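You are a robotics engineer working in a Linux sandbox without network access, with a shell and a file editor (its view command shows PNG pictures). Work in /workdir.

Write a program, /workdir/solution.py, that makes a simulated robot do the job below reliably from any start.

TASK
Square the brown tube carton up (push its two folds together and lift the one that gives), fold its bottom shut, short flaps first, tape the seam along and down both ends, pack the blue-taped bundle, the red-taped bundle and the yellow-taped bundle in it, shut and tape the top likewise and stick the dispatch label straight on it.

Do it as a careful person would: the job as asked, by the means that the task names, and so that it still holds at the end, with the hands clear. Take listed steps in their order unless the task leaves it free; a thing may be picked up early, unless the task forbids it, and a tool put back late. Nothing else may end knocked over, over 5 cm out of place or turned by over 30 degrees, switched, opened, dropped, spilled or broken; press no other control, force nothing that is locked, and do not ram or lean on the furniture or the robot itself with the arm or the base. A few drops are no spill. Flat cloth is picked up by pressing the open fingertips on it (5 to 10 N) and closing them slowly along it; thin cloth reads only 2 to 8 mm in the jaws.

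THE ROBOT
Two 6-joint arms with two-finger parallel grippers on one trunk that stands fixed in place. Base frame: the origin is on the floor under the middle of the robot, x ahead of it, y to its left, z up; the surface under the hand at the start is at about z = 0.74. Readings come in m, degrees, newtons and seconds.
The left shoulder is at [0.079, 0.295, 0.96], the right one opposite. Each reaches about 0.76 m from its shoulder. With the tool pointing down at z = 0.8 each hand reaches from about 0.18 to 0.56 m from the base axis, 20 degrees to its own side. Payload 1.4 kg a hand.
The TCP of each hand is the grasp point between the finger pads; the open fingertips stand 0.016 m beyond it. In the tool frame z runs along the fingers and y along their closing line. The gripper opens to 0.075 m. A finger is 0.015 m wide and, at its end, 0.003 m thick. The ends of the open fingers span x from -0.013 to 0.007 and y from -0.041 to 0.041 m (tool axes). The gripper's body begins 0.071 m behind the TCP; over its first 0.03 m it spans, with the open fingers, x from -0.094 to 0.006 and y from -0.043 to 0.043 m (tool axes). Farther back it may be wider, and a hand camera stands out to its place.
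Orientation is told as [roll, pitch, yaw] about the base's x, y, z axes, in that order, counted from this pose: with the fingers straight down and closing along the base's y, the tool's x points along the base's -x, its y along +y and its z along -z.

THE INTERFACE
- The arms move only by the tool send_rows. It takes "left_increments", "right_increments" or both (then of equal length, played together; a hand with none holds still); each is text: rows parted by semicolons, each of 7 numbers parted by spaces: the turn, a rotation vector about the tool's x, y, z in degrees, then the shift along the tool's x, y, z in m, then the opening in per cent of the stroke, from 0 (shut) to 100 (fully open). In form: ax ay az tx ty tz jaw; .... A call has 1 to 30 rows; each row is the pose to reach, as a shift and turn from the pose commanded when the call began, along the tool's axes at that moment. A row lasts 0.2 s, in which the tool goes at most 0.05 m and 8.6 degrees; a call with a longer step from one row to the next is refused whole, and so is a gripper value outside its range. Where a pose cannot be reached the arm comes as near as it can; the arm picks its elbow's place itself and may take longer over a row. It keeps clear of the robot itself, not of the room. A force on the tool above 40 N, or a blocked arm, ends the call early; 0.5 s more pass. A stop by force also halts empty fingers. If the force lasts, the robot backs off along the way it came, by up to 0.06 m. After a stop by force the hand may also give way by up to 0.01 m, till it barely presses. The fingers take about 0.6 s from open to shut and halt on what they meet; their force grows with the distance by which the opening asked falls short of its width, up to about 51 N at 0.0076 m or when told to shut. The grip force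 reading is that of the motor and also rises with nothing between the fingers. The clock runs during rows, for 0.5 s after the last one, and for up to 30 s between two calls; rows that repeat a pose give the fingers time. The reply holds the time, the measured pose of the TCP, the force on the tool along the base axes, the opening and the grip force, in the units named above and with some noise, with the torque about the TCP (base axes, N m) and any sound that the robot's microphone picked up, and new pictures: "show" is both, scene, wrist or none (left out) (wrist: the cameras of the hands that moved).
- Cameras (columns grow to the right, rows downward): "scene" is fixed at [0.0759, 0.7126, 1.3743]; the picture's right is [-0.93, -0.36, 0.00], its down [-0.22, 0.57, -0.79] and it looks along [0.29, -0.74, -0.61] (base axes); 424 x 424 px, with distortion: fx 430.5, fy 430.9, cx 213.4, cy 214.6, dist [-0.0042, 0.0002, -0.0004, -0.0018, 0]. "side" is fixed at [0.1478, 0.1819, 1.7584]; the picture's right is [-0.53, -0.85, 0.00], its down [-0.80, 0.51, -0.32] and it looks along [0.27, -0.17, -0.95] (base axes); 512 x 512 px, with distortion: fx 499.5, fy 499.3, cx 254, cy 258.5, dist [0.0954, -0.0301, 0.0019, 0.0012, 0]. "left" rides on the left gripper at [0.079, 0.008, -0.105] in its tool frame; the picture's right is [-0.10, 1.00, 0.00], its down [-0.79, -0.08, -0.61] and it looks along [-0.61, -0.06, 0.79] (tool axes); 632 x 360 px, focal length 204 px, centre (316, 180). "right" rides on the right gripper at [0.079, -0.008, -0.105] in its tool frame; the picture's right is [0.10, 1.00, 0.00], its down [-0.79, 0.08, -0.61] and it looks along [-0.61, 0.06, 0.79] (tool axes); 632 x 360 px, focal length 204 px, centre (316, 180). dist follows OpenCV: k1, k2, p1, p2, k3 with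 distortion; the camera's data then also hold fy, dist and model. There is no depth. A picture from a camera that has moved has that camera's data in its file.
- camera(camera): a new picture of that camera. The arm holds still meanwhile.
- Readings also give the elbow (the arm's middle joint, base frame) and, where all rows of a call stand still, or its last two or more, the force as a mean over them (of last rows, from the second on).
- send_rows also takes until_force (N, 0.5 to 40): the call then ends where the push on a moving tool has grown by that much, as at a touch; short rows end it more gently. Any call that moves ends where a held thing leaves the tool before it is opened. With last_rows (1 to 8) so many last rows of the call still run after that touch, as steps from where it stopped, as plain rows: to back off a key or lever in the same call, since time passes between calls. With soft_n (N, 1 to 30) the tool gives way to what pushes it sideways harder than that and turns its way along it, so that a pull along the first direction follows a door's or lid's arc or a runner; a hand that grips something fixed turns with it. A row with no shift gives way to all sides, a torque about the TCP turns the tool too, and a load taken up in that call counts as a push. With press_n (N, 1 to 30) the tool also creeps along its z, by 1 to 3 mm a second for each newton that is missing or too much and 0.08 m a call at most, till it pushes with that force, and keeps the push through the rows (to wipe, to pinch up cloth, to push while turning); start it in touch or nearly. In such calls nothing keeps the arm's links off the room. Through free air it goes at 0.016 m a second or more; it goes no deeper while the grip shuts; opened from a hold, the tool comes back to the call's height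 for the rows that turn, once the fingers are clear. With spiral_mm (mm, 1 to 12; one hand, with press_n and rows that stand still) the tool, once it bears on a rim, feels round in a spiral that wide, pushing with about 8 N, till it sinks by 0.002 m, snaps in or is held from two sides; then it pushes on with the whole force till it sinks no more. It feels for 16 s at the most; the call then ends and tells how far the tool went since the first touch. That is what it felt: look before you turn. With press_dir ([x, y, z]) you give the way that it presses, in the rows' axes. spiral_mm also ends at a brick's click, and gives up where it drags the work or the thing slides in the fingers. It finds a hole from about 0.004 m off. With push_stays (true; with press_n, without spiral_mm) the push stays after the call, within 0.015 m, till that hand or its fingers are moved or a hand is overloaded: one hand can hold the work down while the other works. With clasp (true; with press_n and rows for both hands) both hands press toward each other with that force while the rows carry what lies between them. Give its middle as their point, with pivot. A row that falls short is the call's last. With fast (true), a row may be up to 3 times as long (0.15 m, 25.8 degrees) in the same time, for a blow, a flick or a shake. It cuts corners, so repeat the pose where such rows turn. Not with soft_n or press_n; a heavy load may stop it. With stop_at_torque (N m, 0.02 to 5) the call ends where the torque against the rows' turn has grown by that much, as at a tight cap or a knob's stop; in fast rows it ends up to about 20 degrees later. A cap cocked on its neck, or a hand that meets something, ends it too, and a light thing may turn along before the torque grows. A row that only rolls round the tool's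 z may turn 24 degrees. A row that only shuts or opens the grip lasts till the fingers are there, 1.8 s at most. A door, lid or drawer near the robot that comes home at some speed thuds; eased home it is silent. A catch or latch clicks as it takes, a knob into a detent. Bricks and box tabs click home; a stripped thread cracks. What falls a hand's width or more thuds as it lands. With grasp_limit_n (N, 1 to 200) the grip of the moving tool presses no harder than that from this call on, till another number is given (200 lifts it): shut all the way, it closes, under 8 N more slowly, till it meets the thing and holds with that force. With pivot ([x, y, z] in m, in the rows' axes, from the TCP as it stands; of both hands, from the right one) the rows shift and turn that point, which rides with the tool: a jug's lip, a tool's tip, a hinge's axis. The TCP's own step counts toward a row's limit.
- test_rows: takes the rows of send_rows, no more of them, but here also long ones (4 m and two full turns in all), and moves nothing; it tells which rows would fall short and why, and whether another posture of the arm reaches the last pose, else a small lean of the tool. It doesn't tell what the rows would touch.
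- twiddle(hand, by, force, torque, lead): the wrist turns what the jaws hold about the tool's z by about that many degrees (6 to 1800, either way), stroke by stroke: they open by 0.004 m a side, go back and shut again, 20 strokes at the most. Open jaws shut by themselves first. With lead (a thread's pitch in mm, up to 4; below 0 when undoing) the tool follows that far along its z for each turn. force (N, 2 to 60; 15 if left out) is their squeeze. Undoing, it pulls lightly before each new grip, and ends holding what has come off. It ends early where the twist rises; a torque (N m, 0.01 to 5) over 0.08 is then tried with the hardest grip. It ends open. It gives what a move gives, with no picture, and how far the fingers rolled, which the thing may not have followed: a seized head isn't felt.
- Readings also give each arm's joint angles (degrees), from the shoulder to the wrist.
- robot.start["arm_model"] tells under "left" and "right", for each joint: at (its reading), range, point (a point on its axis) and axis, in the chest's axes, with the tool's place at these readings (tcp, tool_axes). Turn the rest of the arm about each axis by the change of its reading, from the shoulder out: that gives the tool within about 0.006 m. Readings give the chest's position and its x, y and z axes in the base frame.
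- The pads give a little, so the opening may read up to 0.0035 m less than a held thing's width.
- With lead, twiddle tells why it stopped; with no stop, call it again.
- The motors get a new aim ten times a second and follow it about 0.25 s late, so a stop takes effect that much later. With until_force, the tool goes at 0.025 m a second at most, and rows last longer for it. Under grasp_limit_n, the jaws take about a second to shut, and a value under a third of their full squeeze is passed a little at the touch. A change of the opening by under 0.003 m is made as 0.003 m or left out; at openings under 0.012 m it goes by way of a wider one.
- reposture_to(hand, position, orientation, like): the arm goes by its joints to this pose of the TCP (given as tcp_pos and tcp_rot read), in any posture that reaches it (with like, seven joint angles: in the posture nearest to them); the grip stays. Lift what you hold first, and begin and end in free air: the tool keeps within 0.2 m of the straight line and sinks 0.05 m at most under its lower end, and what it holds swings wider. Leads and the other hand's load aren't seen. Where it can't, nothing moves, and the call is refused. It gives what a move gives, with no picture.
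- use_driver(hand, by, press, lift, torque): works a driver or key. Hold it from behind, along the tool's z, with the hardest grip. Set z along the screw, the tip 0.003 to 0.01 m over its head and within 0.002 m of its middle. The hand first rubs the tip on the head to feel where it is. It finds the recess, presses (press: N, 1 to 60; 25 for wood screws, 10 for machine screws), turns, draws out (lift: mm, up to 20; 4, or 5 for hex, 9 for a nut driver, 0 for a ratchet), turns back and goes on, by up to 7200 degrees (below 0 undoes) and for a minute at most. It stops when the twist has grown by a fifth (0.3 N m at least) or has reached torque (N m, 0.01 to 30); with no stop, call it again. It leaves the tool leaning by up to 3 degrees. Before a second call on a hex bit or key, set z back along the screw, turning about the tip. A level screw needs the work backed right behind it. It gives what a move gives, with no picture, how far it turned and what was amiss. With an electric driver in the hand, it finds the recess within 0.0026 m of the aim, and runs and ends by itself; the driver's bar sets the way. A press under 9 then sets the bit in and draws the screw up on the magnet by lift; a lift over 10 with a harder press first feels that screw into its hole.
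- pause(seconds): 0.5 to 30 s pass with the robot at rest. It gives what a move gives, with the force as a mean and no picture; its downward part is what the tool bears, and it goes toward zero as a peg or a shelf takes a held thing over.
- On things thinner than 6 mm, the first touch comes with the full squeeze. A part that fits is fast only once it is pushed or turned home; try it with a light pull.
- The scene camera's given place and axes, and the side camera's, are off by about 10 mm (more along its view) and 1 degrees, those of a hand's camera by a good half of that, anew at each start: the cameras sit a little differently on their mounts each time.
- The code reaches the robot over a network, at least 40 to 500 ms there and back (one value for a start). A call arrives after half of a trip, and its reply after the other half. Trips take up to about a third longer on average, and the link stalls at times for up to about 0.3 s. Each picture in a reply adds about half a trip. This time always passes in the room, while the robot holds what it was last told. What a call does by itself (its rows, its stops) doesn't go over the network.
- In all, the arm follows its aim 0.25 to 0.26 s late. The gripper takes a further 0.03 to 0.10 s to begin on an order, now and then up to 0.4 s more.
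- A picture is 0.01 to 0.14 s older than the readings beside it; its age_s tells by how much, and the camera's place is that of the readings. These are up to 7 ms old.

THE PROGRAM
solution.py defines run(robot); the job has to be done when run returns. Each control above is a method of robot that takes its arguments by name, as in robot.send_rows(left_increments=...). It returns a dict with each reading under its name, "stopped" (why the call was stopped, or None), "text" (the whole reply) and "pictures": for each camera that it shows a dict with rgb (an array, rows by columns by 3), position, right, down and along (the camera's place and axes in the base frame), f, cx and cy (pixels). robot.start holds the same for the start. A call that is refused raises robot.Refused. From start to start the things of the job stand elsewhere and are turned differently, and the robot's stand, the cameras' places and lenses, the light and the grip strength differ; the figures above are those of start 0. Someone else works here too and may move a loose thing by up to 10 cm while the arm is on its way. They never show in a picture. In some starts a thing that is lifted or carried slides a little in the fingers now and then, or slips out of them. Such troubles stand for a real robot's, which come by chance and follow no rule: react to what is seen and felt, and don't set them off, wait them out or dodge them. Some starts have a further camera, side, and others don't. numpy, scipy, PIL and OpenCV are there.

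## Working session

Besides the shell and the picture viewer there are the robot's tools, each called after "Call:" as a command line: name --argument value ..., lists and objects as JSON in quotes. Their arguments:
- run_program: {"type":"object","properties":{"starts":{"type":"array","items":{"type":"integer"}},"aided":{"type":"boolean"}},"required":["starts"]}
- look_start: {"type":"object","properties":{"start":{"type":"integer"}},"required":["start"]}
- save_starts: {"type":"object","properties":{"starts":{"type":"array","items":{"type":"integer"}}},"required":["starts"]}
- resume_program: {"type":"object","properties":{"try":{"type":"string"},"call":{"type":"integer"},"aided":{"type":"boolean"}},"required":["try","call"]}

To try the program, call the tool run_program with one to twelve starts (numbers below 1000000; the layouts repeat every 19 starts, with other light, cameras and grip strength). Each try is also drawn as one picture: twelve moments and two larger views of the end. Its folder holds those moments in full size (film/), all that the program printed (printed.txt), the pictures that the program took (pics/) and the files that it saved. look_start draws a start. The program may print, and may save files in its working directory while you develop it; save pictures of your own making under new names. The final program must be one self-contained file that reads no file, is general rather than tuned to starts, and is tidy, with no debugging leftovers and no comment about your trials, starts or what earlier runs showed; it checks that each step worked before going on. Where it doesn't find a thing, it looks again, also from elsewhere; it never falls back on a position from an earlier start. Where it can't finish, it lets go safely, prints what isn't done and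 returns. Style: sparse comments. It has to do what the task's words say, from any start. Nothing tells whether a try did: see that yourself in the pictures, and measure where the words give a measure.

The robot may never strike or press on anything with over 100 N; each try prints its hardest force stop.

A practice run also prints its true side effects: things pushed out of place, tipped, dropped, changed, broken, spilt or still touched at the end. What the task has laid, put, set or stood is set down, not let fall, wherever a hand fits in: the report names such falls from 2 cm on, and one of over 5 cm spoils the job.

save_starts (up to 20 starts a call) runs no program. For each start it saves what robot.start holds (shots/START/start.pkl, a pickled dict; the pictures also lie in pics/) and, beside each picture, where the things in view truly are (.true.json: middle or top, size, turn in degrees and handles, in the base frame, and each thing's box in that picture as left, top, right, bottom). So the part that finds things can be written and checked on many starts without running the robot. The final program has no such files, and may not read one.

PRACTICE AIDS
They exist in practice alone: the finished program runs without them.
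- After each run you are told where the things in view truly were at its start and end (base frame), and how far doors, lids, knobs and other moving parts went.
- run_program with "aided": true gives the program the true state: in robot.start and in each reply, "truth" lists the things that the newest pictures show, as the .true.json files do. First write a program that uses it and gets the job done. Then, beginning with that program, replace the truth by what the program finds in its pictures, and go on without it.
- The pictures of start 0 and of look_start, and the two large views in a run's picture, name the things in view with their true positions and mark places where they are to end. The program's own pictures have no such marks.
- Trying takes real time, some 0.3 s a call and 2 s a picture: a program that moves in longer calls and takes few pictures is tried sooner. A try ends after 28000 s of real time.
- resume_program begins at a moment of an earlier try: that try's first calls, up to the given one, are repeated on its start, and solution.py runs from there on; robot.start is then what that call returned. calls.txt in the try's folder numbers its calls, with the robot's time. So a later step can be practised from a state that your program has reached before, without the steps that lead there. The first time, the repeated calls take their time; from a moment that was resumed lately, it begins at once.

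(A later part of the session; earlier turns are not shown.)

```bash
cd /workdir && cat src/80_closing.py
```

```text
# ---------------------------------------------------------------- folding the flaps

class Folding(Opening):
    @plan(swing=(-20, 0, 20), lean=(66, 72, 76), along=(-0.02, 0, 0.02))
    def creasing(self, carton, k, c):
        hand, R = "left" if k else "right", carton.wall(k).R @ aim(c.swing, c.lean)

        def edge(angle):
            return with_point(EDGE, carton.flap(k, angle) @ vec(0, c.along, FLAP - 0.002), R)

        arm = self.stance(hand, edge(column(0, 0, 40, 80)).moved(z=column(0.04, 0, 0, 0)))
        ease = least(self.ease(arm), 10 + self.ease(arm, avoid=[*carton.walls(), carton.leaf(1), carton.leaf(3)]))
        return SimpleNamespace(ease=ease, hand=hand, edge=edge, ready={hand: (edge(carton.flaps[k]).moved(z=0.04), 0)})

    def crease(self, k):
        """From across the carton, the fingers' sloping edge bears down on a short flap, which slides inward along it."""
        m = self.prepare(self.creasing, k)
        hand, first = m.hand, self.carton.flaps[k]
        angles = np.linspace(first, 82, 9)
        down = m.edge(angles)
        self.move(0.1, **{hand: m.edge(first).moved(z=0.008)})
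        self.move(0.05, **{hand: pushing(hand, down, np.interp(angles - first, (0, 10, 35), (3, 5, 7))[:, None] * down.R[:, 0], EDGE)})
        self.move(0.1, **{hand: [m.edge(vec(65, 45, 25)), m.edge(10).moved(z=0.04)]})
        self.bend(**{OTHER[hand]: 52})
        self.review([hand], *self.guesses())

    def far_grip(self, carton, c):
        return lambda angle, at=carton.at: pinch(carton.but(at=at).flap(3, angle), c.along, 0.058, -1, c.lean)

    @plan(lean=(54, 74, 86), along=(0.075, 0.088, 0.1))
    def dragging(self, carton, goal, c):
        far, angle = self.far_grip(carton, c), 50 * (carton.flaps[3] > 25)
        on_way = carton.but(at=carton.at.blend(goal, column(0.25, 0.5, 0.75, 1)))
        arms = self.stance("left", far(angle, on_way.at)), self.stance("left", far(0.8 * angle, goal).along(z=column(0, -0.045)), 30)
        return SimpleNamespace(ease=least(*map(self.ease, arms), self.room(on_way.bulk(0.06)), self.support(on_way.bulk()) + 25))

    @plan(**dragging.ranges, swing=(-5, 0, 15), near_lean=(54, 74, 86), near_along=(0.075, 0.088, 0.1))
    def folding(self, carton, goal, c):
        def across(angle, lean, out=0.0):
            return with_point(LENS, carton.flap(2, angle).moved(z=CARD) @ vec(0.002 + out, -0.015, 0.058), carton.frame.R @ aim(c.swing, lean))

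        def near(angle):
            return pinch(carton.flap(1, angle), c.near_along, 0.058, -1, c.near_lean)

        far, first = self.far_grip(carton, c), carton.flaps[3]
        away = across(90, 46).moved(*np.moveaxis(toward(carton.at, column(0, -0.05), column(0.015, 0.03), column(0.03, 0.1)), -1, 0))
        ready = {"left": (far(first).along(z=-0.045), 40)}
        eases = [self.ease(self.stance("left", far(first).along(z=column(-0.045, 0)), 40))]
        if goal is not None:
            eases += [self.dragging(carton.but(flaps=TRAPPED), goal, c).ease]
        if first < 25:
            right = self.stance("right", across(column(40, 70, 100, 100), column(72, 78, 40, 40), column(0.035, 0, 0, 0)))
            eases += [self.ease(self.stance("left", far(column(0, 0, 0, 40))), right) + 8, self.ease(self.stance("right", away)), self.ease(self.stance("left", far(80)))]
            ready["right"] = (across(carton.flaps[2] - 8, 72, 0.03), 0)
        if carton.flaps[1] < 25:
            right = near(column(0, 0, 40, 80, 42)).along(z=column(-0.045, 0, 0, 0, -0.045))
            eases += [self.ease(self.stance("right", right, 20), self.stance("left", far(48)))]
        return SimpleNamespace(ease=least(*eases), far=far, near=near, across=across, away=away, ready=ready)

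    def roll(self, hand, grip, angles, down=7.0):
        self.move(0.05, 20, **{hand: pushing(hand, grip(vec(*angles)), -np.reshape(down, (-1, 1)) * UP)})
        if not 0.001 < self.width(hand) < 0.006:
            raise Trouble("the flap is not in the fingers")

    def nip(self, hand, grip, angle):
        self.move(0.06, **{hand: grip(angle)})
        self.grip(hand, 0)
        self.roll(hand, grip, [angle], 0)

    def leave(self, hand, pose):
        self.move(0.05, 20, **{hand: pose})
        self.grip(hand, 30)
        self.move(0.08, **{hand: pose.along(z=-0.045)})

    def bend(self, **angles):
        self.place(self.carton.but(flaps=[angles.get(name, angle) for name, angle in zip(("left", "near", "right", "far"), self.carton.flaps)]))

    def trap(self, m):
        """The right hand holds both short flaps down, with its tip and its camera, while the left rolls the far flap over them."""
        angles, leans, forces = np.array([(40, 72, 0), (55, 75, 3), (70, 78, 4), (85, 78, 4), (90, 62, 4), (95, 46, 5), (100, 40, 5)], float).T
        self.move(0.05, 20, right=pushing("right", m.across(angles, leans), -forces[:, None] * self.carton.flap(2, angles).R[..., 0], LENS))
        self.roll("left", m.far, np.linspace(self.carton.flaps[3], 40, 5))
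        self.move(0.1, right=m.away)
        self.roll("left", m.far, (50, 60, 70, 80, 80, 65, 48), (7, 7, 7, 7, 8, 5, 2.5))
        self.bend(left=86, right=86, far=48)

    def fold_near(self, m):
        first = self.carton.flaps[1]
        self.grip("right", 40)
        self.go("right", m.near(first).along(z=-0.045))
        self.nip("right", m.near, first)
        self.roll("right", m.near, (*np.linspace(first, 80, 9), 80, 65, 50), (7,) * 9 + (8, 5, 2))
        self.leave("right", m.near(42))
        self.bend(near=42)

    def drag(self, m, goal):
        """The left hand takes the carton along by the flap that it pinches."""
        self.rest("right")
        angle = 50 * (self.carton.flaps[3] > 25)
        lifted = not angle and not self.carton.sealed
        for _ in range(3):
            at = self.carton.at
            far, turned = at.gap(goal)
            if far < 0.008 and turned < 3:
                break
            pull = 5.0 * self.carton.sealed * unit(goal.p - at.p) * min(1.0, far / 0.01) + (1.0 if lifted else -2.5) * UP
            on_way = m.far(angle, at.blend(goal, np.linspace(0, 1, 9))).moved(z=0.015 * lifted)
            self.move(0.06, 20, left=pushing("left", on_way, pull))
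            self.roll("left", lambda angle: m.far(angle, goal), [angle], 0 if lifted else 2.5)
            grip, tool = goal.inv() @ m.far(angle, goal), self.tool("left")
            yaw = (tool @ grip.inv()).yaw
            self.place(self.carton.but(at=spot(*(tool.p - rz(yaw) @ grip.p)[:2], yaw)))
            if not self.inspect(["left"], 1.5):
                raise Trouble("the carton has not followed")
        self.leave("left", m.far(0.84 * angle, self.carton.at))
        self.bend(far=0.8 * angle)
        self.review(["left"], *self.guesses())

    def fold(self, goal):
        """Folds whichever long flaps are still open, and brings the carton to where it can be taped."""
        m = self.prepare(self.folding, goal)
        self.nip("left", m.far, self.carton.flaps[3])
        if self.carton.flaps[3] < 25:
            self.trap(m)
        if self.carton.flaps[1] < 25:
            self.roll("left", m.far, [48], 2.5)
            self.fold_near(m)
        self.drag(m, goal)

    def folding_uses(self, carton):
        return [(self.creasing, carton, 2), (self.creasing, carton, 0), (self.folding, carton, None)]


# ---------------------------------------------------------------- taping

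NOSE = ROLLER + GUN_MIDDLE * UP
GUN_UPRIGHT = np.array([[-1.0, 0, 0], [0, 0, 1], [0, 1, 0]])

# The roller's way: place along the seam, height, the gun's tilt, and the push along and down.
UP_THE_END = np.array([(-0.134, -0.061, 75, 5, 0), (-0.134, -0.005, 75, 5, 0), (-0.131, 0.009, 75, 3, 3), (-0.122, 0.013, 72, 0, 5), (-0.03, 0.013, 70, 0, 5)])
ALONG_THE_TOP = np.array([(0.04, 0.013, 55, 0, 5), (0.11, 0.013, 35, 0, 5), (0.118, 0.015, 30, 0, 4), (0.124, 0.013, 30, 0, 3), (0.128, 0.008, 30, 0, 2)])
DOWN_THE_END = np.array([(0.128, 0, 30, 0, 1), (0.126, -0.006, 30, -2, 0), (0.124, -0.012, 30, -5, 0), (0.124, -0.025, 30, -6, 0), (0.124, -0.061, 30, -6, 0)])
CUT = np.array([(0.124, -0.061, 44, -5, 0), (0.124, -0.061, 57, -5, 0)])


def gun_grip(backward, lean, along=-0.061):
    return Pose(vec(along, -0.017, GUN_MIDDLE - 0.006), aim(180 * backward, lean))


class Taping(Folding):
    @plan(along=(-0.14, -0.062, -0.06, 8), lean=(-10, 10, 50))
    def turning(self, at, goal, c):
        grip, on_way = gun_grip(False, c.lean, c.along), at.blend(goal, column(0, 0, 0.33, 0.66, 1, 1))
        arm = self.stance("right", on_way.moved(z=column(0.05, 0, 0, 0, 0, 0.05)) @ grip, GUN.jaw)
        boxes = GUN.boxes(at.blend(goal, column(0.33, 0.66, 1)))
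        clear = [8 + 1000 * least(self.carton.bulk(FLAP).distance(box.points((3, 2, 1))).min(-1)) for box in boxes]
        ease = least(self.ease(arm, avoid=self.boxes["carton"], without=[GUN.name]) + 5, *clear, *[self.room(box, [GUN.name]) for box in boxes],
                     self.support(Box(on_way, (-0.03, -0.04, 0), (0.09, 0.05, 0))))
        return SimpleNamespace(ease=ease, grip=grip, ready={"right": ((at @ grip).moved(z=0.05), GUN.jaw)})

    @plan(lean=(-12, 0, 12))
    def wielding(self, at, c):
        grip = gun_grip(True, c.lean)
        arm = self.stance("right", at.moved(z=column(0.1, 0)) @ grip, GUN.jaw)
        ease = self.ease(arm, avoid=self.boxes["carton"], without=[GUN.name])
        return SimpleNamespace(ease=ease, grip=grip, ready={"right": ((at @ grip).moved(z=0.06), GUN.jaw)})

    def turn_gun(self, goal):
        """Draws the gun along the table by its handle."""
        grip = self.grasp(GUN, self.turning, goal).grip
        at = self.at[GUN.name]
        self.hold("right", grip, GUN.balls, GUN.weight / 3)
        self.move(0.05, 20, right=at.blend(goal, np.linspace(0, 1, 5)) @ grip)
        self.hold("right")
        self.exact(0.003, right=goal @ grip)
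        self.lay(GUN, goal)

    def take_gun(self, lean):
        """Taping needs the hand the other way round on the handle than the gun's place allows, so it is turned first."""
        if self.best(self.wielding, self.at[GUN.name], lean=(lean, lean, lean)).ease < 8:
            at, held = self.at[GUN.name], plan(lean=(lean, lean, lean))(lambda at, c: self.wielding(at, c))
            x, y, yaw = *at.p[:2], at.yaw
            self.turn_gun(self.best_spot(lambda goal: [(self.turning, at, goal), (held, goal)], x=(0.22, x, 0.7), y=(-0.65, y, 0), yaw=(20, 65, 150))[0])
        self.lift(GUN, self.wielding, lean=(lean, lean, lean))

    @plan(lean=(-12, 0, 12), astride_swing=(-25, 0, 25), astride_lean=(30, 45, 72), aside_at=(-0.01, 0.02, 0.05), aside_swing=(-15, 30, 75), aside_lean=(30, 50, 72))
    def taping(self, carton, c):
        frame, grip = carton.frame, self.grips.get(GUN.name) or gun_grip(True, c.lean)
        held = np.column_stack([gun_grip(True, np.mean(c.lean)).inv() @ GUN.balls[:, :3], GUN.balls[:, 3]])

        def gun(x, z, tilt):
            return frame @ with_point(NOSE, vec(x, 0, z), ry(-np.asarray(tilt)) @ GUN_UPRIGHT) @ grip

        def astride(z):
            return frame @ with_point(TIP, vec(0.085, 0, z), aim(180 + c.astride_swing, c.astride_lean))

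        def aside(z):
            return frame @ with_point(TIP, vec(c.aside_at, -0.066, z), aim(90 + c.aside_swing, c.aside_lean))

        early = self.stance("right", gun(column(-0.175, -0.134, -0.122, -0.03), column(0, -0.061, 0.013, 0.013), column(75, 75, 72, 70)), 29, held)
        late = self.stance("right", gun(column(-0.03, 0.04, 0.128, 0.134, 0.134, 0.165), column(0.013, 0.013, 0.013, -0.061, -0.061, -0.05), column(70, 55, 30, 30, 57, 57)), 29, held)
        ease = least(self.ease(early, self.stance("left", astride(column(0.09, 0.005, 0.005, 0.03)), 50)),
                     self.ease(late, self.stance("left", aside(column(0.04, 0, 0, 0, 0, 0)))))
        return SimpleNamespace(ease=ease, gun=gun, astride=astride, aside=aside, roller=grip.inv() @ NOSE,
                               ready={"right": (gun(-0.175, 0, 75), 0), "left": (astride(0.09), 100)})

    def draw(self, m, way, speed=0.03):
        x, z, tilt, along, down = way.T
        self.move(speed, 15, right=pushing("right", m.gun(x, z, tilt), toward(self.carton.at, along, 0, -down), m.roller))

    def tape(self):
        """The left hand holds the long flaps down, then the carton, while the right draws the gun up, along and down."""
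        lean = self.best(self.taping, self.carton).c.lean
        self.take_gun(lean)
        m = self.prepare(self.taping, lean=lean)
        self.check_grip(GUN, *HANDS)
        m = self.suited(self.taping, self.carton, m.c)
        for z, down, jaw in ((0.062, 0, 100), (0.045, 6, 100), (0.035, 9, 75), (0.025, 11, 58), (0.015, 14, 45), (0.005, 18, 35)):
            self.move(0.05, jaw={"left": jaw}, left=pushing("left", m.astride(z), -down * UP))
        self.move(0.08, right=[m.gun(-0.16, -0.061, 75), m.gun(-0.142, -0.061, 75)])
        self.draw(m, UP_THE_END)
        self.move(0.1, left=[pushing("left", m.astride(0.005), -10 * UP), m.astride(0.01), m.astride(0.05)])
        self.move(0.15, jaw={"left": 0}, left=m.aside(0.04))
        self.move(0.08, left=[m.aside(0.005), pushing("left", m.aside(0.002), -20 * UP)])
        self.draw(m, ALONG_THE_TOP, 0.04)
        self.draw(m, DOWN_THE_END, 0.02)
        self.draw(m, CUT)
        self.move(0.05, right=m.gun(0.17, -0.05, 57))
        self.move(0.1, left=[m.aside(0.005), m.aside(0.05)])
        self.place(self.carton.but(flaps=SHUT))
        self.rest("left")
        self.lay(GUN, self.at[GUN.name])
        self.review(["left"], *self.guesses())

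    def tape_shows(self, views, face, alongs):
        """Whether a stripe of another colour runs along a face's x axis, wherever it is in sight."""
        points = face @ vec(alongs[:, None], vec(*np.linspace(-0.015, 0.015, 5), -0.062, -0.048, 0.048, 0.062), 0)
        contrast = np.full(len(alongs), np.nan)
        for view in views:
            colours = np.log(pick(view.rgb, view.project(points)) + 10)
            difference = norm(np.median(colours[:, :5], 1) - np.median(colours[:, 5:], 1))
            seen = view.sees(points).all(1) & (unit(view.pose.p - points[:, 2]) @ face.R[:, 2] > 0.25)
            contrast = np.fmax(contrast, np.where(seen, difference, np.nan))
        return (contrast < 0.16).mean() < 0.3

    def taped(self):
        carton = self.carton
        if min(carton.flaps) < 78:
            return False
        views = self.shoot(*self.fixed)
        for k, hand in ((0, "left"), (2, "right")):
            wall = carton.wall(k)
            facing = wall.yaw + 180
            if self.peer(hand, wall @ vec(0, 0, -0.02), (facing - 65, facing, facing + 65, 12), (10, 40, 62, 8), (0.15, 0.22, 0.45), self.wary(0.03)):
                views += self.shoot(hand)
        ends = [self.tape_shows(views, carton.wall(k) @ Pose((CARD / 2, 0, 0), ry(90)), np.linspace(0.008, 0.034, 6)) for k in (0, 2)]
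        return all(ends) and self.tape_shows(views, carton.frame.along(z=CARD / 2), np.linspace(-0.11, 0.11, 12))

    def taping_spot(self, carton):
        def uses(at):
            there = carton.but(at=at)
            return [(self.taping, there), (self.dragging, carton.but(flaps=TRAPPED), at)]

        return self.best_spot(uses, x=(0.28, 0.44, 0.62), y=(-0.32, -0.04, 0.25), yaw=(100, 145, 185))

    def shut(self):
        carton = self.carton
        if min(carton.flaps[1::2]) > 25 and self.best(self.taping, carton).ease > (-4 if self.moves > 1 else 3):
            return self.tape()
        for k in (2, 0):
            if max(carton.flaps[k], carton.flaps[3]) < 25:
                return self.crease(k)
        self.fold(self.taping_spot(carton)[0])
        self.moves += 1

    def folding_spot(self, lying, hand, *more):
        def uses(at):
            upright = Carton(at, 90, OPEN, lying.sealed)
            return [*self.folding_uses(upright), (self.standing, lying, hand, at), *[(method, upright) for method in more]]

        return self.best_spot(uses, x=(0.28, 0.39, 0.58), y=(-0.2, 0.02, 0.25), yaw=(65, 90, 125))

    def raise_up(self, *more):
        if self.carton.corner < 68:
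            return self.open_up()
        hand = "right" if self.best(self.grasping, self.carton, "right").ease > 5 else max(HANDS, key=lambda hand: self.best(self.grasping, self.carton, hand).ease)
        self.stand(hand, self.folding_spot(self.carton, hand, *more)[0])

    def stand_up(self, *more):
        self.persist(lambda: not isinstance(self.carton, Lying), lambda: self.raise_up(*more))

    def close(self):
        self.moves = 0
        self.persist(self.taped, self.shut, 10)
```

```bash
cd /workdir && cat src/90_packing.py src/95_run.py; cat dev/runner.py dev/dev.py go.py lg
```

```text
# ---------------------------------------------------------------- turning the carton over

class Turning(Taping):
    @plan(swing=(-35, 10, 50), left_lean=(25, 50, 70), right_lean=(30, 55, 72))
    def shifting(self, carton, goal, c):
        def tip(hand, at, out=0.0):
            k, R = (3, aim(180 + c.swing, c.left_lean)) if hand == "left" else (1, aim(180, c.right_lean))
            return carton.but(at=at).wall(k) @ with_point(TIP, vec(0.004 + out, 0, -0.025), R)

        jaws, on_way = {"left": 0, "right": 90}, carton.at.blend(goal, column(0, 0.33, 0.66, 1))
        arms = [self.stance(hand, tip(hand, on_way, column(0.03, 0, 0, 0.03)), jaws[hand]) for hand in HANDS]
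        bulk = carton.but(at=carton.at.blend(goal, column(0.33, 0.66, 1))).bulk()
        return SimpleNamespace(ease=least(self.ease(*arms), self.room(bulk), self.support(bulk) + 25), tip=tip,
                               ready={hand: (tip(hand, carton.at, 0.03), jaws[hand]) for hand in HANDS})

    def shift(self, goal):
        """Slides the shut carton along between one fingertip on its far wall and two on its near wall."""
        m = self.prepare(self.shifting, goal)
        at = self.carton.at
        on_way = at.blend(goal, np.array([0, *np.linspace(0, 1, 7), 1]))
        pull = 3.0 * self.carton.sealed * unit(goal.p - at.p) * column(0, *[1] * 7, 0)
        self.move(0.06, **{hand: m.tip(hand, at, 0.004) for hand in HANDS})
        self.move(0.05, 20, **{hand: pushing(hand, m.tip(hand, on_way), pull + toward(on_way, y=3 if hand == "left" else -3)) for hand in HANDS})
        self.move(0.05, **{hand: [m.tip(hand, goal), m.tip(hand, goal, 0.03)] for hand in HANDS})
        self.place(self.carton.but(at=goal))
        self.review(HANDS, self.carton.but(at=at))

    @plan(swing=(-20, 10, 50), left_lean=(50, 65, 78), camera=EITHER, right_lean=(40, 55, 68))
    def toppling(self, carton, c):
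        foot = carton.wall(3).along(CARD / 2, 0, -carton.height)

        def left(angle, height, out=0.0):
            return with_point(TIP, foot.turned(ry(angle)) @ vec(out, 0, height), foot.R @ aim(180 + c.swing, c.left_lean, 90 * sign(c.camera)))

        def right(angle, out=0.0):
            return with_point(TIP, foot.turned(ry(angle)) @ vec(-0.167 - out, 0, 0.155), foot.R @ ry(0.3 * angle) @ aim(0, c.right_lean))

        lying = Lying(carton.at.turned(rz(180)).along(y=0.2), 90, OPEN, True)
        lefts = left(column(0, 20, 45, 80, 82), column(0.045, 0.045, 0.15, 0.155, 0.24), column(0.03, 0, 0, 0, 0))
        ease = least(self.ease(self.stance("left", lefts), self.stance("right", right(column(0, 20, 45, 45, 45), column(0.03, 0, 0, 0, 0)), 90)),
                     self.room(Box(foot, (-0.17, -0.125, 0), (0.185, 0.125, 0.17))), self.room(Box(foot, (-0.1, -0.125, 0.1), (0.12, 0.125, 0.25))),
                     self.support(Box(foot, (0, -0.11, 0), (0.185, 0.11, 0))) + 5)
        return SimpleNamespace(ease=ease, left=left, right=right, lying=lying, ready={"left": (left(0, 0.045, 0.03), 0), "right": (right(0, 0.03), 90)})

    def topple(self):
        """The right hand tips the carton over; the left first stops its foot, then catches it and lets it down."""
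        m, upright = self.prepare(self.toppling), self.carton
        first = vec(0, 5, 10, 15, 20)
        self.move(0.05, left=m.left(0, 0.045, 0.003), right=m.right(0, 0.004))
        self.move(0.05, left=m.left(first, 0.045), right=m.right(first))
        self.move(0.12, left=[m.left(20, 0.045, 0.02), m.left(45, 0.15)])
        self.move(0.05, right=m.right(vec(25, 30, 35, 40, 45)))
        self.move(0.06, left=[m.left(vec(55, 65), 0.15), m.left(vec(72, 80), 0.155), m.left(82, 0.24)])
        self.place(m.lying)
        self.review(HANDS, upright)

    def lay_down(self):
        carton = self.carton

        def uses(at):
            lying = Lying(at.turned(rz(180)).along(y=0.2), 90, OPEN, True)
            return [(self.toppling, carton.but(at=at)), (self.grasping, lying, "right")]

        ease = min(self.best(*use).ease for use in uses(carton.at))
        if ease < 10:
            goal, better = self.best_spot(lambda at: uses(at) + [(self.shifting, carton, at)], x=(0.3, 0.43, 0.6), y=(-0.32, -0.13, 0.1), yaw=(140, 178, 215))
            if better > ease + 5:
                return self.shift(goal)
        self.topple()

    def turn_over(self):
        self.persist(lambda: isinstance(self.carton, Lying), self.lay_down)


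# ---------------------------------------------------------------- packing

# The hand's way in: along and across the carton, its height over the table, its tilt across and its share of the lean.
WAY_IN = np.array([(-0.015, 0, 0.265, 0, 1), (-0.015, 0, 0.225, 0, 1), (0.004, 0, 0.215, 0, 0.75), (0.002, 0, 0.185, 0, 0), (0, 0, 0.13, 0, 0),
                   (0, 0.02, 0.09, 8, 0), (0, 0.044, 0.055, 17, 0), (0, 0.044, 0.036, 17, 0)])


class Packing(Turning):
    @plan(lean=(10, 20, 24))
    def packing(self, carton, c):
        def put(slot, along, across, height, tilt, share):
            return carton.at @ Pose(vec(along, slot * across, height), rx(slot * tilt) @ aim(180, share * c.lean))

        arms = [self.stance("left", put(slot, *way.T[..., None])) for slot, way in ((1, WAY_IN[[0, 2, 3, 7]]), (-1, WAY_IN[6:]))]
        return SimpleNamespace(ease=least(*map(self.ease, arms)), put=put, ready={"left": (put(0, *WAY_IN[0]), 0)})

    def put_in(self, bundle, slot):
        if self.best(self.taking, self.at[bundle.name], bundle, lean=(0, 0, 0)).ease < 5:
            self.park(bundle)
        self.lift(bundle, self.taking, bundle, lean=(0, 0, 0))
        m, meant = self.prepare(self.packing), self.grips[bundle.name]
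        self.check_grip(bundle, "left")
        way = (m.put(slot, *WAY_IN.T) @ meant.inv() @ self.grips[bundle.name]).listed()
        self.move(0.06, left=way[:-1])
        self.set_down(bundle, way[-1], 62)
        self.move(0.1, left=[way[-1].along(z=-0.04), m.put(0, 0, 0, vec(0.14, 0.2, 0.245), 0, vec(0, 0.25, 0.75))])
        if not self.shows_inside(bundle):
            self.look_for(bundle)
            raise Trouble("the %s is not in the carton" % bundle.name)
        self.packed.append(bundle.name)

    def shows_inside(self, bundle):
        points = self.carton.at @ vec(*np.meshgrid(np.arange(-0.1, 0.1, 0.005), np.arange(-0.075, 0.076, 0.005)), 0.035)
        return (evidence(self.shoot("left"), bundle.colour, points) > 0.3).sum() > 6

    def pack(self):
        self.packed = []
        for bundle, slot in zip(BUNDLES, (1, -1, 0)):
            self.persist(lambda: bundle.name in self.packed, lambda: self.put_in(bundle, slot))


# ---------------------------------------------------------------- labelling

LABEL_BALLS = np.array([(x, y, LABEL_HEIGHT - 0.35 * (x + 0.045), 0.02) for x in (-0.02, 0.01, 0.04) for y in (-0.02, 0.02)])
NIPPED = vec(0.012 - LABEL_HALF[0], 0, 0)


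class Labelling(Packing):
    @plan(swing=(-35, 0, 35, 8), lean=(58, 70, 80), camera=EITHER, end=EITHER, along=(-0.04, 0, 0.04, 8), pad_yaw=(-180, 0, 180, 0), pad_lean=(5, 35, 65))
    def labelling(self, carton, hand, c):
        place = carton.frame @ Pose(vec(c.along, 0.038, CARD / 2), rz(90 + 90 * sign(c.end)))

        def grip(lean, ahead=0.0, up=0.0):
            return with_point(TIP, NIPPED + vec(ahead, 0, up), aim(c.swing, lean, 90 * sign(c.camera)))

        def taken(back=0.0, up=0.0):
            return self.at[LABEL.name] @ grip(c.lean, -back, LABEL_HEIGHT + up)

        def laid(ahead, up, slid=Pose()):
            return place @ slid.inv() @ grip(c.lean - 5, ahead - 0.005, up)

        def pad(up):
            return place @ with_point(TIP, vec(0.025, 0, up), aim(c.pad_yaw, c.pad_lean))

        taking = self.stance(hand, taken(column(0.035, 0, 0.04), column(0.01, 0, 0.07)), 35)
        laying = self.stance(hand, laid(column(0.02, 0, -0.04), column(0.09, 0.006, 0.025)))
        ease = least(self.ease(taking, avoid=[carton.bulk()], without=[LABEL.name]), 10 + laying.gap(carton.bulk(), FINGERS),
                     self.ease(laying, self.stance(OTHER[hand], pad(column(0.09, 0, 0)), 30)))
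        return SimpleNamespace(ease=ease, grip=grip, taken=taken, laid=laid, pad=pad, place=place, ready={hand: (taken(0.035, 0.01), 35)})

    def label_shows(self, views, at):
        """The fit of a label that lies flat at about this pose, or None."""
        fit = adjust(lambda v: LABEL.shapes(at @ spot(*v, z=-LABEL_HEIGHT)), (0, 0, 0), (0.01, 0.01, 5), views, (20, 10, 5, 3))
        return fit if fit.share > 0.5 and fit.matched > 20 else None

    def label_in_hand(self, hand, flat):
        """How the drooping label is shifted and turned in the fingers."""
        def sheet(v):
            at = flat @ spot(*v[:3], z=0) @ Pose(NIPPED, ry(v[3]) @ rx(v[4]))
            edges = [at @ vec(x, vec(-1, 1) * LABEL_HALF[1], -v[5] * x * x) for x in np.linspace(-0.012, 0.102, 4)]
            return [("white", [np.vstack(pair) for pair in zip(edges, edges[1:])])]

        other = OTHER[hand]
        self.peer(other, flat.p, slope=(45, 70, 89), distance=(0.17, 0.22, 0.4), avoid=self.wary(0.03))
        fit = adjust(sheet, (0, 0, 0, 0, 0, 1), (0.004, 0.004, 5, 8, 6, 1), self.views_of_load(hand, other), (20, 10, 5, 3))
        return spot(*fit.values[:3], z=0) if fit.share > 0.6 and fit.matched > 20 else Pose()

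    def take_label(self, hand, m):
        self.stand_by(m)
        if not self.check(LABEL, hand):
            return False
        self.exact(**{hand: m.taken()})
        self.grip(hand, 0)
        self.move(0.06, **{hand: m.taken(vec(0.01, 0.04, 0.05), vec(0.015, 0.07, 0.12))})
        self.hold(hand, m.grip(m.c.lean, up=LABEL_HEIGHT), LABEL_BALLS)
        if self.label_shows(self.views_of_load(hand, hand), self.at[LABEL.name].moved(z=LABEL_HEIGHT)):
            self.hold(hand)
            return False
        self.label = "in hand"
        return True

    def lay_label(self, hand, m):
        """One hand lays the label down, far end first, and lets go of it once the other presses on it."""
        other = OTHER[hand]
        self.go(hand, m.laid(0.02, 0.09), 0.15)
        self.grip(other, 30)
        slid = self.label_in_hand(hand, self.tool(hand) @ m.grip(90).inv())
        self.hold(hand)
        self.boxes["label in hand"] = [Box(m.place, (-0.05, -0.04, 0), (0.08, 0.04, 0.07))]
        self.go(other, m.pad(0.1))
        del self.boxes["label in hand"]
        self.inspect(HANDS)
        m = self.suited(self.labelling, self.carton, hand, m.c)
        self.label = "laid"
        self.move(0.04, **{hand: m.laid(vec(0.02, 0.017, 0.012, 0.006, 0), vec(0.09, 0.06, 0.04, 0.02, 0.006), slid)})
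        self.move(0.06, **{other: [m.pad(0.03), m.pad(0.004), pushing(other, m.pad(0), -5 * UP)]})
        self.grip(hand, 20)
        self.move(0.04, **{hand: m.laid(vec(-0.025, -0.04), vec(0.012, 0.025), slid)})
        self.move(0.06, **{other: [m.pad(0.003), m.pad(0.09)]})
        self.rest(other, hand)

    def advance_label(self):
        carton = self.carton
        if self.label == "laid":
            return self.wipe(carton.frame @ self.label_place)
        if self.label == "on feeder":
            self.labeller = max(HANDS, key=lambda hand: self.best(self.labelling, carton, hand).ease)
        hand, m = self.labeller, self.best(self.labelling, carton, self.labeller, **self.label_grip)
        if self.label == "on feeder" and m.ease < 5:
            for hand in HANDS:
                goal, ease = self.best_spot(lambda at: [(self.labelling, carton.but(at=at), hand), (self.shifting, carton, at)],
                                            x=(0.3, carton.at.p[0], 0.6), y=(-0.3, carton.at.p[1], 0.25), yaw=(100, carton.at.yaw % 360, 200))
                if ease > m.ease + 5:
                    return self.shift(goal)
        if self.label == "in hand" or self.take_label(self.labeller, m):
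            self.label_grip = {name: getattr(m.c, name) for name in ("swing", "lean", "camera")}
            self.label_place = carton.frame.inv() @ m.place
            self.lay_label(self.labeller, m)

    def stick(self):
        self.label, self.label_grip = "on feeder", {}
        self.persist(lambda: self.label == "rubbed down", self.advance_label, 8)
        place = self.carton.frame @ self.label_place
        self.rest("left")
        self.peer("right", place.p, slope=(50, 75, 89), avoid=self.wary(0.03))
        fit = self.label_shows(self.shoot("right", *self.fixed), place)
        if not fit or abs(fit.values[2]) > 8:
            raise Trouble("the label does not lie straight on the carton")

    @plan(turn=(-25, 0, 25), end=EITHER, lean=(-10, 15, 45), hold_at=(-0.1, 0, 0.1, 1), hold_yaw=(-180, 0, 180, 0), hold_lean=(10, 45, 65))
    def wiping(self, carton, hand, place, c):
        def pad(along, up):
            return place @ with_point(TIP, vec(along * sign(c.end), 0, up), aim(90 - 90 * sign(c.end) + c.turn, c.lean))

        def steady(up):
            return carton.frame @ with_point(TIP, vec(c.hold_at, -0.068, up), aim(c.hold_yaw, c.hold_lean))

        arms = self.stance(hand, pad(column(0.05, 0.05, -0.05), column(0.05, 0, 0)), 75), self.stance(OTHER[hand], steady(column(0.05, 0, 0)))
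        return SimpleNamespace(ease=self.ease(*arms), pad=pad, steady=steady, ready={hand: (pad(0.045, 0.05), 25), OTHER[hand]: (steady(0.05), 0)})

    def wipe(self, place):
        """One hand steadies the carton while the other rubs the label down."""
        hand = max(HANDS, key=lambda hand: self.best(self.wiping, self.carton, hand, place).ease)
        other, m = OTHER[hand], self.best(self.wiping, self.carton, hand, place)
        self.stand_by(m)
        self.move(0.08, **{other: [m.steady(0.006), pushing(other, m.steady(0.002), -15 * UP)]})
        for jaw in (25, 70):
            self.move(0.08, jaw={hand: jaw}, **{hand: [m.pad(0.048, 0.015), m.pad(0.048, 0.003)]})
            self.move(0.05, **{hand: [pushing(hand, m.pad(vec(0.048, -0.052), 0), -4 * UP), m.pad(-0.052, 0.015)]})
        self.move(0.08, **{hand: m.pad(0.045, 0.05), other: [m.steady(0.006), m.steady(0.05)]})
        self.label = "rubbed down"

    def gun_at_home(self):
        far, turned = self.at[GUN.name].gap(self.homes[GUN.name]) if GUN.name in self.homes else (0, 0)
        return far < 0.025 and turned < 12

    def finish(self):
        self.persist(self.gun_at_home, lambda: self.turn_gun(self.homes[GUN.name]))
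        self.rest()

    def give_up(self):
        for step in (self.free_hands, self.finish):
            try:
                step()
            except (Trouble, self.robot.Refused):
                pass


# ---------------------------------------------------------------- the job

def run(robot):
    job = Labelling(robot)
    steps = [("find the things", job.survey), ("clear the work place", job.clear_table), ("square the carton up", job.square_up),
             ("stand it bottom up", job.stand_up), ("shut and tape the bottom", job.close), ("turn the carton over", job.turn_over),
             ("stand it top up", lambda: job.stand_up(job.packing)), ("pack the bundles", job.pack), ("shut and tape the top", job.close),
             ("stick the label on", job.stick), ("put the tape gun back", job.finish)]
    for k, (_, step) in enumerate(steps):
        try:
            step()
        except (Trouble, robot.Refused) as trouble:
            print("Not done: %s. Reason: %s." % ("; ".join(name for name, _ in steps[k:]), trouble))
            return job.give_up()
import traceback, os
def sp(P): return "(%.3f %.3f %.1f)" % (*P.p[:2], P.yaw)
def sc(c): return "%s%s c%.0f f%s" % (type(c).__name__[0], sp(c.at), c.corner, np.round(c.flaps).astype(int))
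def tru(name):
    t = TRUTH.get(name); return "" if not t else "true(%.3f %.3f %.3f %.1f)" % (*t["centre"], t["yaw"])
BEFORE = {}
def changes():
    out = []
    for n, t in sorted(TRUTH.items()):
        if "now" in t and "back wall" not in n and "right wall" not in n: k, v = "".join(w[0] for w in n.split()[3:5]), np.array([t["now"]]); lim = 1.5
        elif "yaw" in t and "inside" not in n and "leaflet" not in n: k, v = n.split()[-1][:3] if "bundle" not in n else n[0], np.array([*np.multiply(t["centre"], 1000), 2 * t["yaw"]]); lim = 2
        else: continue
        if k not in BEFORE or np.abs(BEFORE[k] - v).max() > lim:
            BEFORE[k] = v; out.append(k + ("%.0f" % v[0] if len(v) == 1 else "(%.0f %.0f %.0f %.0f)" % (*v[:3], v[3] / 2)))
    return " ".join(out)
def overlay(name, views, shapes):
    ims = []
    for v in views:
        im = np.uint8(np.clip(v.rgb[..., ::-1], 0, 255)).copy()
        for col, sol in shapes:
            s = outline(v, sol)
            if len(s):
                for p in v.project(between(np.vstack(sol), s)): cv2.circle(im, tuple(np.round(p).astype(int)), 1, (0, 255, 0), -1)
        ims.append(cv2.resize(im, None, fx=360 / im.shape[0], fy=360 / im.shape[0]))
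    cv2.imwrite(name + ".jpg", np.hstack(ims))
def instrument(job, robot):
    cls = type(job); last = {}
    def wrap_(name, before=None, after=None):
        f = getattr(cls, name)
        def g(self, *a, **k):
            if before: before(name, a, k)
            t = time.process_time()
            try: r = f(self, *a, **k)
            except Trouble as e:
                if not getattr(e, "seen", 0): log("%4d  TROUBLE in %s: %s" % (robot.n, name, str(e)[:60])); e.seen = 1
                raise
            if after: after(name, a, r, time.process_time() - t)
            return r
        setattr(cls, name, g)
    def checkpoint(name, a, k):
        log("%4d %s %s  t=%.0f" % (robot.n, name.upper(), " ".join(sp(x) if isinstance(x, Pose) else getattr(x, "name", str(x)[:20]) for x in a), robot.t))
        save("ck_%d.pkl" % robot.n, state_of(job))
    def shot(name, a, r, t): last.setdefault("v", []).extend(r)
    def fresh(name, a, k): last["v"] = []
    def fitted(name, a, r, t): last["fit"] = r; last.setdefault("shares", []).append(float(round(r.share, 2)))
    def seen(name, a, r, t):
        log("%4d   %s %s %s share %s n %d %s" % (robot.n, name, r, sc(job.carton), last.pop("shares")[-8:], last["fit"].matched, tru("brown tube carton")))
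        overlay("o_%04d" % robot.n, last["v"][-4:], job.carton.shapes()); save("v_%d.pkl" % robot.n, plain(last["v"]))
    def checked(name, a, r, t):
        n = {"label": "dispatch label", "tape gun": "blue tape gun"}.get(a[0].name, a[0].name.replace(" ", "-taped "))
        log("%4d   %s %s %s %s %s" % (robot.n, name, a[0].name, r, sp(job.at[a[0].name]), tru(n)))
        overlay("o_%04d" % robot.n, last["v"][-4:], a[0].shapes(job.at[a[0].name]))
    def gripped(name, a, r, t):
        th = a[0]; at = job.tool(th.hand) @ job.grips[th.name].inv(); n = {"tape gun": "blue tape gun"}.get(th.name, th.name.replace(" ", "-taped "))
        log("%4d   grip %s %s share %.2f n %d est %s %s tilt %s" % (robot.n, th.name, np.round(r.values * (1000, 1000, 1), 1), r.share, r.matched, np.round(at @ vec(0, 0, 0.029 if th is GUN else 0.0175), 3), tru(n), TRUTH.get(n, {}).get("tilt")))
        overlay("o_%04d" % robot.n, last["v"][-4:], th.shapes(at))
    def result(name, a, r, t): log("%4d   %s %s" % (robot.n, name, sp(r) if isinstance(r, Pose) else (np.round(r.values, 3), round(r.share, 2)) if hasattr(r, "values") else r), tru("dispatch label") if "label" in name else "")
    wrap_("check_grip", fresh, gripped)
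    for name in ("tape_shows", "shows_inside", "label_shows", "label_in_hand"): wrap_(name, None, result)
    def planned(name, a, r, t): log("%4d   plan %s %.0f [%s] %.1fs" % (robot.n, a[0].__name__, r.ease, " ".join("%s=%.3g" % kv for kv in vars(r.c).items() if kv[0] != "ease"), t))
    def spotted(name, a, r, t): log("%4d   spot %s %.0f %.1fs" % (robot.n, sp(r[0]), r[1], t))
    send = cls.send
    def told(self, rows, **o):
        count = len(next(iter(rows.values()))); step = CHUNK or count
        for i in range(0, count, step):
            try: send(self, {h: r[i:i + step] for h, r in rows.items()}, **o, **(dict(show=SHOW) if CHUNK and SHOW and not last.get("going") else {}))
            finally:
                if VERBOSE and not last.get("going"):
                    log("%4d     " % robot.n + " ".join("%s%s f%s w%.1f" % (h[0].upper(), "[%.0f %.0f %.1f]" % tuple(1000 * (self.tool(h) @ TIP)), np.round(self.felt(h), 1), 1000 * self.width(h)) for h in rows),
                        changes())
    cls.send = told; go = cls.go
    def going(self, *a, **k):
        last["going"] = 1
        try: go(self, *a, **k)
        finally: last["going"] = 0
    cls.go = going
    for name in CHECKPOINTS:
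        if hasattr(cls, name): wrap_(name, checkpoint)
    def surveyed(name, a, r, t): log("  ".join("%s %s" % (n, sp(p)) for n, p in job.at.items()))
    def keep(name, a, r, t): save("v_survey.pkl", plain(a[0]))
    def spied(name, a, r, t): save("v_survey.pkl", plain(a[1])) if "footing" not in vars(job) and a[0] is LEAFLET or a[0].name not in job.at and r is None else 0
    wrap_("survey", None, surveyed); wrap_("map_table", None, keep); wrap_("spy", None, spied); wrap_("shoot", None, shot); wrap_("fit", None, fitted); wrap_("inspect", fresh, seen); wrap_("locate", fresh, seen)
    wrap_("check", fresh, checked); wrap_("best", None, planned); wrap_("best_spot", None, spotted); wrap_("go"); wrap_("stand_by"); wrap_("move")
CHECKPOINTS = "survey park open_up slide crack square stand crease fold fold_near turn_gun tape shift topple put_in stick take_label lay_label wipe free_hands drag finish".split()
def run(robot):
    robot = Spy(robot, FIRST); job = JOB(robot)
    if STATE: job.__dict__.update(unpack(pickle.loads(zlib.decompress(base64.b64decode(STATE)))))
    instrument(job, robot); t = time.process_time()
    try:
        for stage in STAGES:
            log("%4d == %s" % (robot.n, stage)); save("ck_%d.pkl" % robot.n, state_of(job)); exec(stage if "(" in stage else "job.%s()" % stage)
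    except Trouble as e: print("TROUBLE", stage, e)
    except Exception: print(traceback.format_exc()[-900:])
    log("%4d END t=%.0f cpu=%.0f" % (robot.n, robot.t, time.process_time() - t)); save("ck_%d.pkl" % robot.n, state_of(job)); save("truth.pkl", TRUTH)


# ======================= development aids
import pickle, time, sys, zlib, base64
np.set_printoptions(precision=3, suppress=True, linewidth=200)
TRUTH = {}
STD = ("time_s", "left_", "right_", "chest ", "left joints allow", "right joints allow", "stops so far", "taken")
class Spy:
    def __init__(self, robot, n=0):
        self.r = robot; self.start = robot.start; self.Refused = robot.Refused; self.n = n; self.t = 0; self.eat(robot.start)
    def eat(self, r):
        t = r.get("truth") or []
        if isinstance(t, dict): t = t.get("things", t)
        for x in t: TRUTH[x["name"]] = dict(x, n=self.n)
        self.t = r.get("time_s", self.t)
    def __getattr__(self, name):
        f = getattr(self.r, name)
        def g(**kw):
            self.n += 1
            try: r = f(**kw)
            except self.Refused as e: log("   <%d %s> REFUSED %s" % (self.n, name, e)); raise
            self.eat(r)
            extra = [l for l in r["text"].split("\n") if l and not l.startswith(STD)]
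            if extra: log("   <%d %s> %s" % (self.n, name, " | ".join(extra)[:130]))
            return r
        return g
def log(*a):
    with open("log.txt", "a") as f: print(*a, file=f)
def show(P):
    return "(%.4f %.4f %.4f|%.1f)" % (*P.p, P.yaw)
def state_of(job):
    return {k: v for k, v in job.__dict__.items() if k not in ("robot", "reply", "first_views", "views")}
def plain(views):
    return [{k: v for k, v in view.__dict__.items() if k not in ("rgb", "tints", "front")} for view in views]
def pack(o):
    if isinstance(o, (Pose, Box)) or type(o).__name__ in ("Carton", "Lying"): return ("@", type(o).__name__, pack(o.__dict__))
    if isinstance(o, dict): return {k: pack(v) for k, v in o.items()}
    if isinstance(o, list): return [pack(v) for v in o]
    return o
def unpack(o):
    if isinstance(o, tuple) and len(o) == 3 and isinstance(o[0], str) and o[0] == "@":
        x = object.__new__(globals()[o[1]]); x.__dict__.update(unpack(o[2])); return x
    if isinstance(o, dict): return {k: unpack(v) for k, v in o.items()}
    if isinstance(o, list): return [unpack(v) for v in o]
    return o
def save(name, o): pickle.dump(pack(o), open(name, "wb"))
def load(name): return unpack(pickle.load(open(name, "rb")))
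"""go.py 'stage;stage' [TRY CALL]: builds a dev solution.py"""
import os,sys,glob,base64,zlib,re,py_compile
sys.argv[1]=sys.argv[1].replace('ALL','survey;clear_table;square_up;stand_up;close;turn_over;job.stand_up(job.packing);pack;close;stick;finish')
for k in range(12,0,-1): sys.argv[1]=sys.argv[1].replace('FROM%d'%k,';'.join('survey;clear_table;square_up;stand_up;close;turn_over;job.stand_up(job.packing);pack;close;stick;finish'.split(';')[k:]))
src=''.join(open(f).read() for f in sorted(glob.glob('src/*.py'))); job=re.findall(r'^class (\w+)',src,re.M)[-1]
state,first='',0
if len(sys.argv)>2: first=int(sys.argv[3]); state=base64.b64encode(zlib.compress(open(glob.glob('runs/%s/**/ck_%d.pkl'%(sys.argv[2],first),recursive=True)[0],'rb').read())).decode()
open('solution.py','w').write(src+open('dev/dev.py').read()+open('dev/runner.py').read()+'VERBOSE=%s\nCHUNK=%s\nSHOW=%r\n'%(os.environ.get('V',1),os.environ.get('CHUNK',0),os.environ.get('SHOW',''))+'JOB=%s\nSTAGES=%r\nFIRST=%d\nSTATE=%r\n'%(job,sys.argv[1].split(';'),first,state))
py_compile.compile('solution.py',doraise=True)
#!/bin/bash
# lg [run] [grep-v pattern] : log of a run
d=${1:+runs/$1}; d=${d:-$(ls -dt runs/* | head -1)}; grep -v "${2:-^$}" $d/log.txt | cut -c1-${W:-200}
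```

```bash
cd /workdir && ./lg 104_start17 "plan " | tail -60; ls runs/104_start17 runs/104_start17/film
```

```text
 287     R[315 -110 970.8] f[1.3 0.6 0.2] w22.6 
 287 DRAG namespace(ease=np.fl (0.439 -0.045 159.9)  t=496
 289     L[372 20 960.0] f[-1.2  0.2 -3.5] w2.6 car(410 -117 871 -19) bb50
 290     L[374 21 959.8] f[-1.3  0.2 -3.6] w2.6 
 293   inspect True C(0.445 -0.040 160.9) c92 f[86 42 86 50] share [0.73] n 269 true(0.410 -0.117 0.871 -19.0)
 294     L[379 28 967.7] f[ 0.7  0.  -0.8] w2.6 car(413 -117 871 -18) bb42 lb87 rb86
 295     L[379 28 968.2] f[ 0.4  0.2 -1.2] w22.8 bb36
 296     L[335 30 978.6] f[-2.   0.7 -0. ] w22.8 
 299   inspect True C(0.445 -0.041 160.5) c92 f[86 31 86 35] share [0.83] n 358 true(0.413 -0.117 0.871 -18.0)
 299 TAPE   t=510
 299   spot (0.341 -0.439 56.6) 60 6.2s
 299 TURN_GUN (0.341 -0.439 56.6)  t=510
 301     R[274 -401 985.3] f[-0.1 -0.   0.7] w52.6 
 305   check tape gun True (0.396 -0.501 4.8) true(0.393 -0.498 0.769 5.0)
 306     R[341 -523 757.8] f[ 0.2  0.1 -1.7] w52.6 
 307     R[341 -524 747.1] f[ 0.2  0.2 -1.3] w52.6 
 308     R[340 -523 746.3] f[ 0.1 -0.  -1.2] w21.8 
 309     R[327 -498 747.4] f[-0.3  0.7  1.6] w21.8 gun(341 -441 769 56)
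 310     R[326 -499 746.9] f[-0.4  0.7  1.4] w21.8 
 311     R[320 -496 748.0] f[0.2 0.8 4.8] w21.8 gun(336 -439 770 56)
 312     R[323 -497 746.7] f[0.3 0.5 0.6] w21.8 
 313     R[323 -497 746.8] f[0.2 0.2 0.2] w52.8 
 314     R[323 -497 807.3] f[0.3 0.1 0.5] w52.8 
 317   check tape gun True (0.341 -0.440 56.3) true(0.338 -0.440 0.769 57.0)
 321   check tape gun True (0.340 -0.442 55.8) true(0.338 -0.440 0.769 57.0)
 322     R[320 -504 755.2] f[ 0.3  0.2 -1.3] w52.8 
 323     R[320 -503 745.7] f[ 0.2  0.4 -0.9] w52.8 
 324     R[319 -503 745.9] f[ 0.4  0.4 -1.3] w21.8 
 325     R[325 -500 775.2] f[-1.  -0.9 -1. ] w26.4 gun(340 -443 771 56)
 325  TROUBLE in tape: the tape gun has slipped
 325 FREE_HANDS   t=553
 328     R[317 -512 836.7] f[-0.2  1.   6.4] w21.6 gun(332 -457 827 56)
 338   locate None C(0.444 -0.040 161.5) c90 f[85 30 88 37] share [0.61, 0.72, 0.49, 0.72, 0.72, 0.49, 0.71, 0.72] n 469 true(0.413 -0.117 0.871 -18.0)
 338 TAPE   t=567
   <340 send_rows> heard: thud
 340     R[323 -138 1091.8] f[-0.5 -1.3  3.1] w52.8 gun(322 -201 796 85) car(449 -70 871 -27) ft-1
 385  TROUBLE in check: the tape gun is nowhere to be seen
 385 FREE_HANDS   t=629
 393   locate None C(0.494 0.006 153.3) c90 f[88 30 88 39] share [0.65, 0.73, 0.53, 0.73, 0.72, 0.57, 0.73, 0.72] n 517 true(0.449 -0.070 0.871 -27.0)
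 393 TAPE   t=637
 439  TROUBLE in check: the tape gun is nowhere to be seen
 439 FREE_HANDS   t=697
 447   locate None C(0.491 0.002 152.9) c90 f[88 30 88 37] share [0.65, 0.73, 0.63, 0.74, 0.73, 0.63, 0.73, 0.73] n 503 true(0.449 -0.070 0.871 -27.0)
 447 TAPE   t=705
 493  TROUBLE in check: the tape gun is nowhere to be seen
 493 FREE_HANDS   t=764
 501   locate None C(0.491 0.001 153.1) c90 f[88 31 86 37] share [0.68, 0.75, 0.53, 0.74, 0.74, 0.53, 0.71, 0.75] n 498 true(0.449 -0.070 0.871 -27.0)
 501 TAPE   t=772
 547  TROUBLE in check: the tape gun is nowhere to be seen
 547 FREE_HANDS   t=830
 555   locate None C(0.493 0.006 154.2) c90 f[88 28 85 40] share [0.62, 0.68, 0.5, 0.68, 0.68, 0.51, 0.66, 0.68] n 475 true(0.449 -0.070 0.871 -27.0)
 555 TAPE   t=840
 601  TROUBLE in check: the tape gun is nowhere to be seen
 601 FREE_HANDS   t=902
 609   locate None C(0.493 0.004 153.7) c89 f[85 28 81 39] share [0.66, 0.72, 0.59, 0.7, 0.73, 0.6, 0.74, 0.72] n 462 true(0.449 -0.070 0.871 -27.0)
 609 TAPE   t=910
 655  TROUBLE in check: the tape gun is nowhere to be seen
 655 FREE_HANDS   t=970
 663   locate None C(0.494 0.007 153.1) c90 f[87 28 80 39] share [0.76, 0.57, 0.56, 0.59, 0.7, 0.75, 0.56] n 377 true(0.449 -0.070 0.871 -27.0)
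 663 END t=978 cpu=188
runs/104_start17:
calls.txt
ck_0.pkl
ck_101.pkl
ck_116.pkl
ck_141.pkl
ck_155.pkl
ck_180.pkl
ck_206.pkl
ck_225.pkl
ck_239.pkl
ck_250.pkl
ck_262.pkl
ck_277.pkl
ck_287.pkl
ck_299.pkl
ck_325.pkl
ck_338.pkl
ck_385.pkl
ck_393.pkl
ck_439.pkl
ck_447.pkl
ck_493.pkl
ck_50.pkl
ck_501.pkl
ck_547.pkl
ck_555.pkl
ck_601.pkl
ck_609.pkl
ck_655.pkl
ck_663.pkl
ck_68.pkl
ck_84.pkl
film
film.png
log.txt
o_0056.jpg
o_0068.jpg
o_0072.jpg
o_0084.jpg
o_0088.jpg
o_0101.jpg
o_0109.jpg
o_0116.jpg
o_0123.jpg
o_0141.jpg
o_0148.jpg
o_0155.jpg
o_0162.jpg
o_0180.jpg
o_0186.jpg
o_0206.jpg
o_0213.jpg
o_0225.jpg
o_0230.jpg
o_0239.jpg
o_0244.jpg
o_0250.jpg
o_0256.jpg
o_0262.jpg
o_0269.jpg
o_0293.jpg
o_0299.jpg
o_0305.jpg
o_0317.jpg
o_0321.jpg
o_0338.jpg
o_0393.jpg
o_0447.jpg
o_0501.jpg
o_0555.jpg
o_0609.jpg
o_0663.jpg
pics
printed.txt
solution.py
truth.pkl
v_109.pkl
v_116.pkl
v_123.pkl
v_141.pkl
v_148.pkl
v_155.pkl
v_162.pkl
v_180.pkl
v_186.pkl
v_206.pkl
v_213.pkl
v_225.pkl
v_230.pkl
v_239.pkl
v_244.pkl
v_250.pkl
v_256.pkl
v_262.pkl
v_269.pkl
v_293.pkl
v_299.pkl
v_338.pkl
v_393.pkl
v_447.pkl
v_501.pkl
v_555.pkl
v_609.pkl
v_663.pkl
v_survey.pkl

runs/104_start17/film:
00_0s.png
01_480s.png
02_637s.png
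03_739s.png
04_793s.png
05_826s.png
06_878s.png
07_898s.png
08_932s.png
09_952s.png
10_962s.png
11_978s.png
```

```bash
cd /workdir && ./lg 104_start1 | tail -5; ./lg 104_start2 | tail -5; cat runs/104_start1/calls.txt | tail -5 | cut -c1-200; cat lib.py
```

```text
   0 == survey
   0 SURVEY   t=0
  32  TROUBLE in go: no way for the right hand
  32 END t=55 cpu=3
   0 == survey
   0 SURVEY   t=0
  29  TROUBLE in go: no way for the right hand
  29 END t=43 cpu=3
28 50.1 s camera
29 53.3 s send_rows
30 53.6 s camera
31 55.2 s send_rows
32 55.5 s camera
import glob as _g
for _f in sorted(_g.glob('/workdir/src/*.py'))+['/workdir/dev/dev.py']: exec(compile(open(_f).read(),_f,'exec'))
class Fake:
    class Refused(Exception): pass
    def __init__(self,start): self.start=start
def start_of(n): return pickle.load(open('/workdir/shots/%d/start.pkl'%n,'rb'))
def draw(v,shapes,name='',dim=True):
    im=np.uint8(np.clip(v.rgb[...,::-1],0,255)).copy()
    if dim:
        m=cv2.resize(np.uint8(v.front<3),None,fx=4,fy=4,interpolation=cv2.INTER_NEAREST)[:im.shape[0],:im.shape[1]]
        im[:m.shape[0],:m.shape[1]][(m-cv2.erode(m,np.ones((3,3),np.uint8)))>0]=(255,0,255)
    for col,sol in shapes:
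        s=outline(v,sol)
        if len(s):
            for p in v.project(between(np.vstack(sol),s)): cv2.circle(im,tuple(np.round(p).astype(int)),1,(0,255,0),-1)
    cv2.putText(im,name,(5,15),0,0.5,(0,255,255)); return im
def sheet(ims,cols,out='/workdir/v/m.png',scale=1):
    H=max(i.shape[0] for i in ims); W=max(i.shape[1] for i in ims); ims=[np.pad(i,((0,H-i.shape[0]),(0,W-i.shape[1]),(0,0))) for i in ims]
    ims+=[ims[0]*0]*(-len(ims)%cols); cv2.imwrite(out,cv2.resize(np.vstack([np.hstack(ims[i:i+cols]) for i in range(0,len(ims),cols)]),None,fx=scale,fy=scale,interpolation=cv2.INTER_AREA))
```

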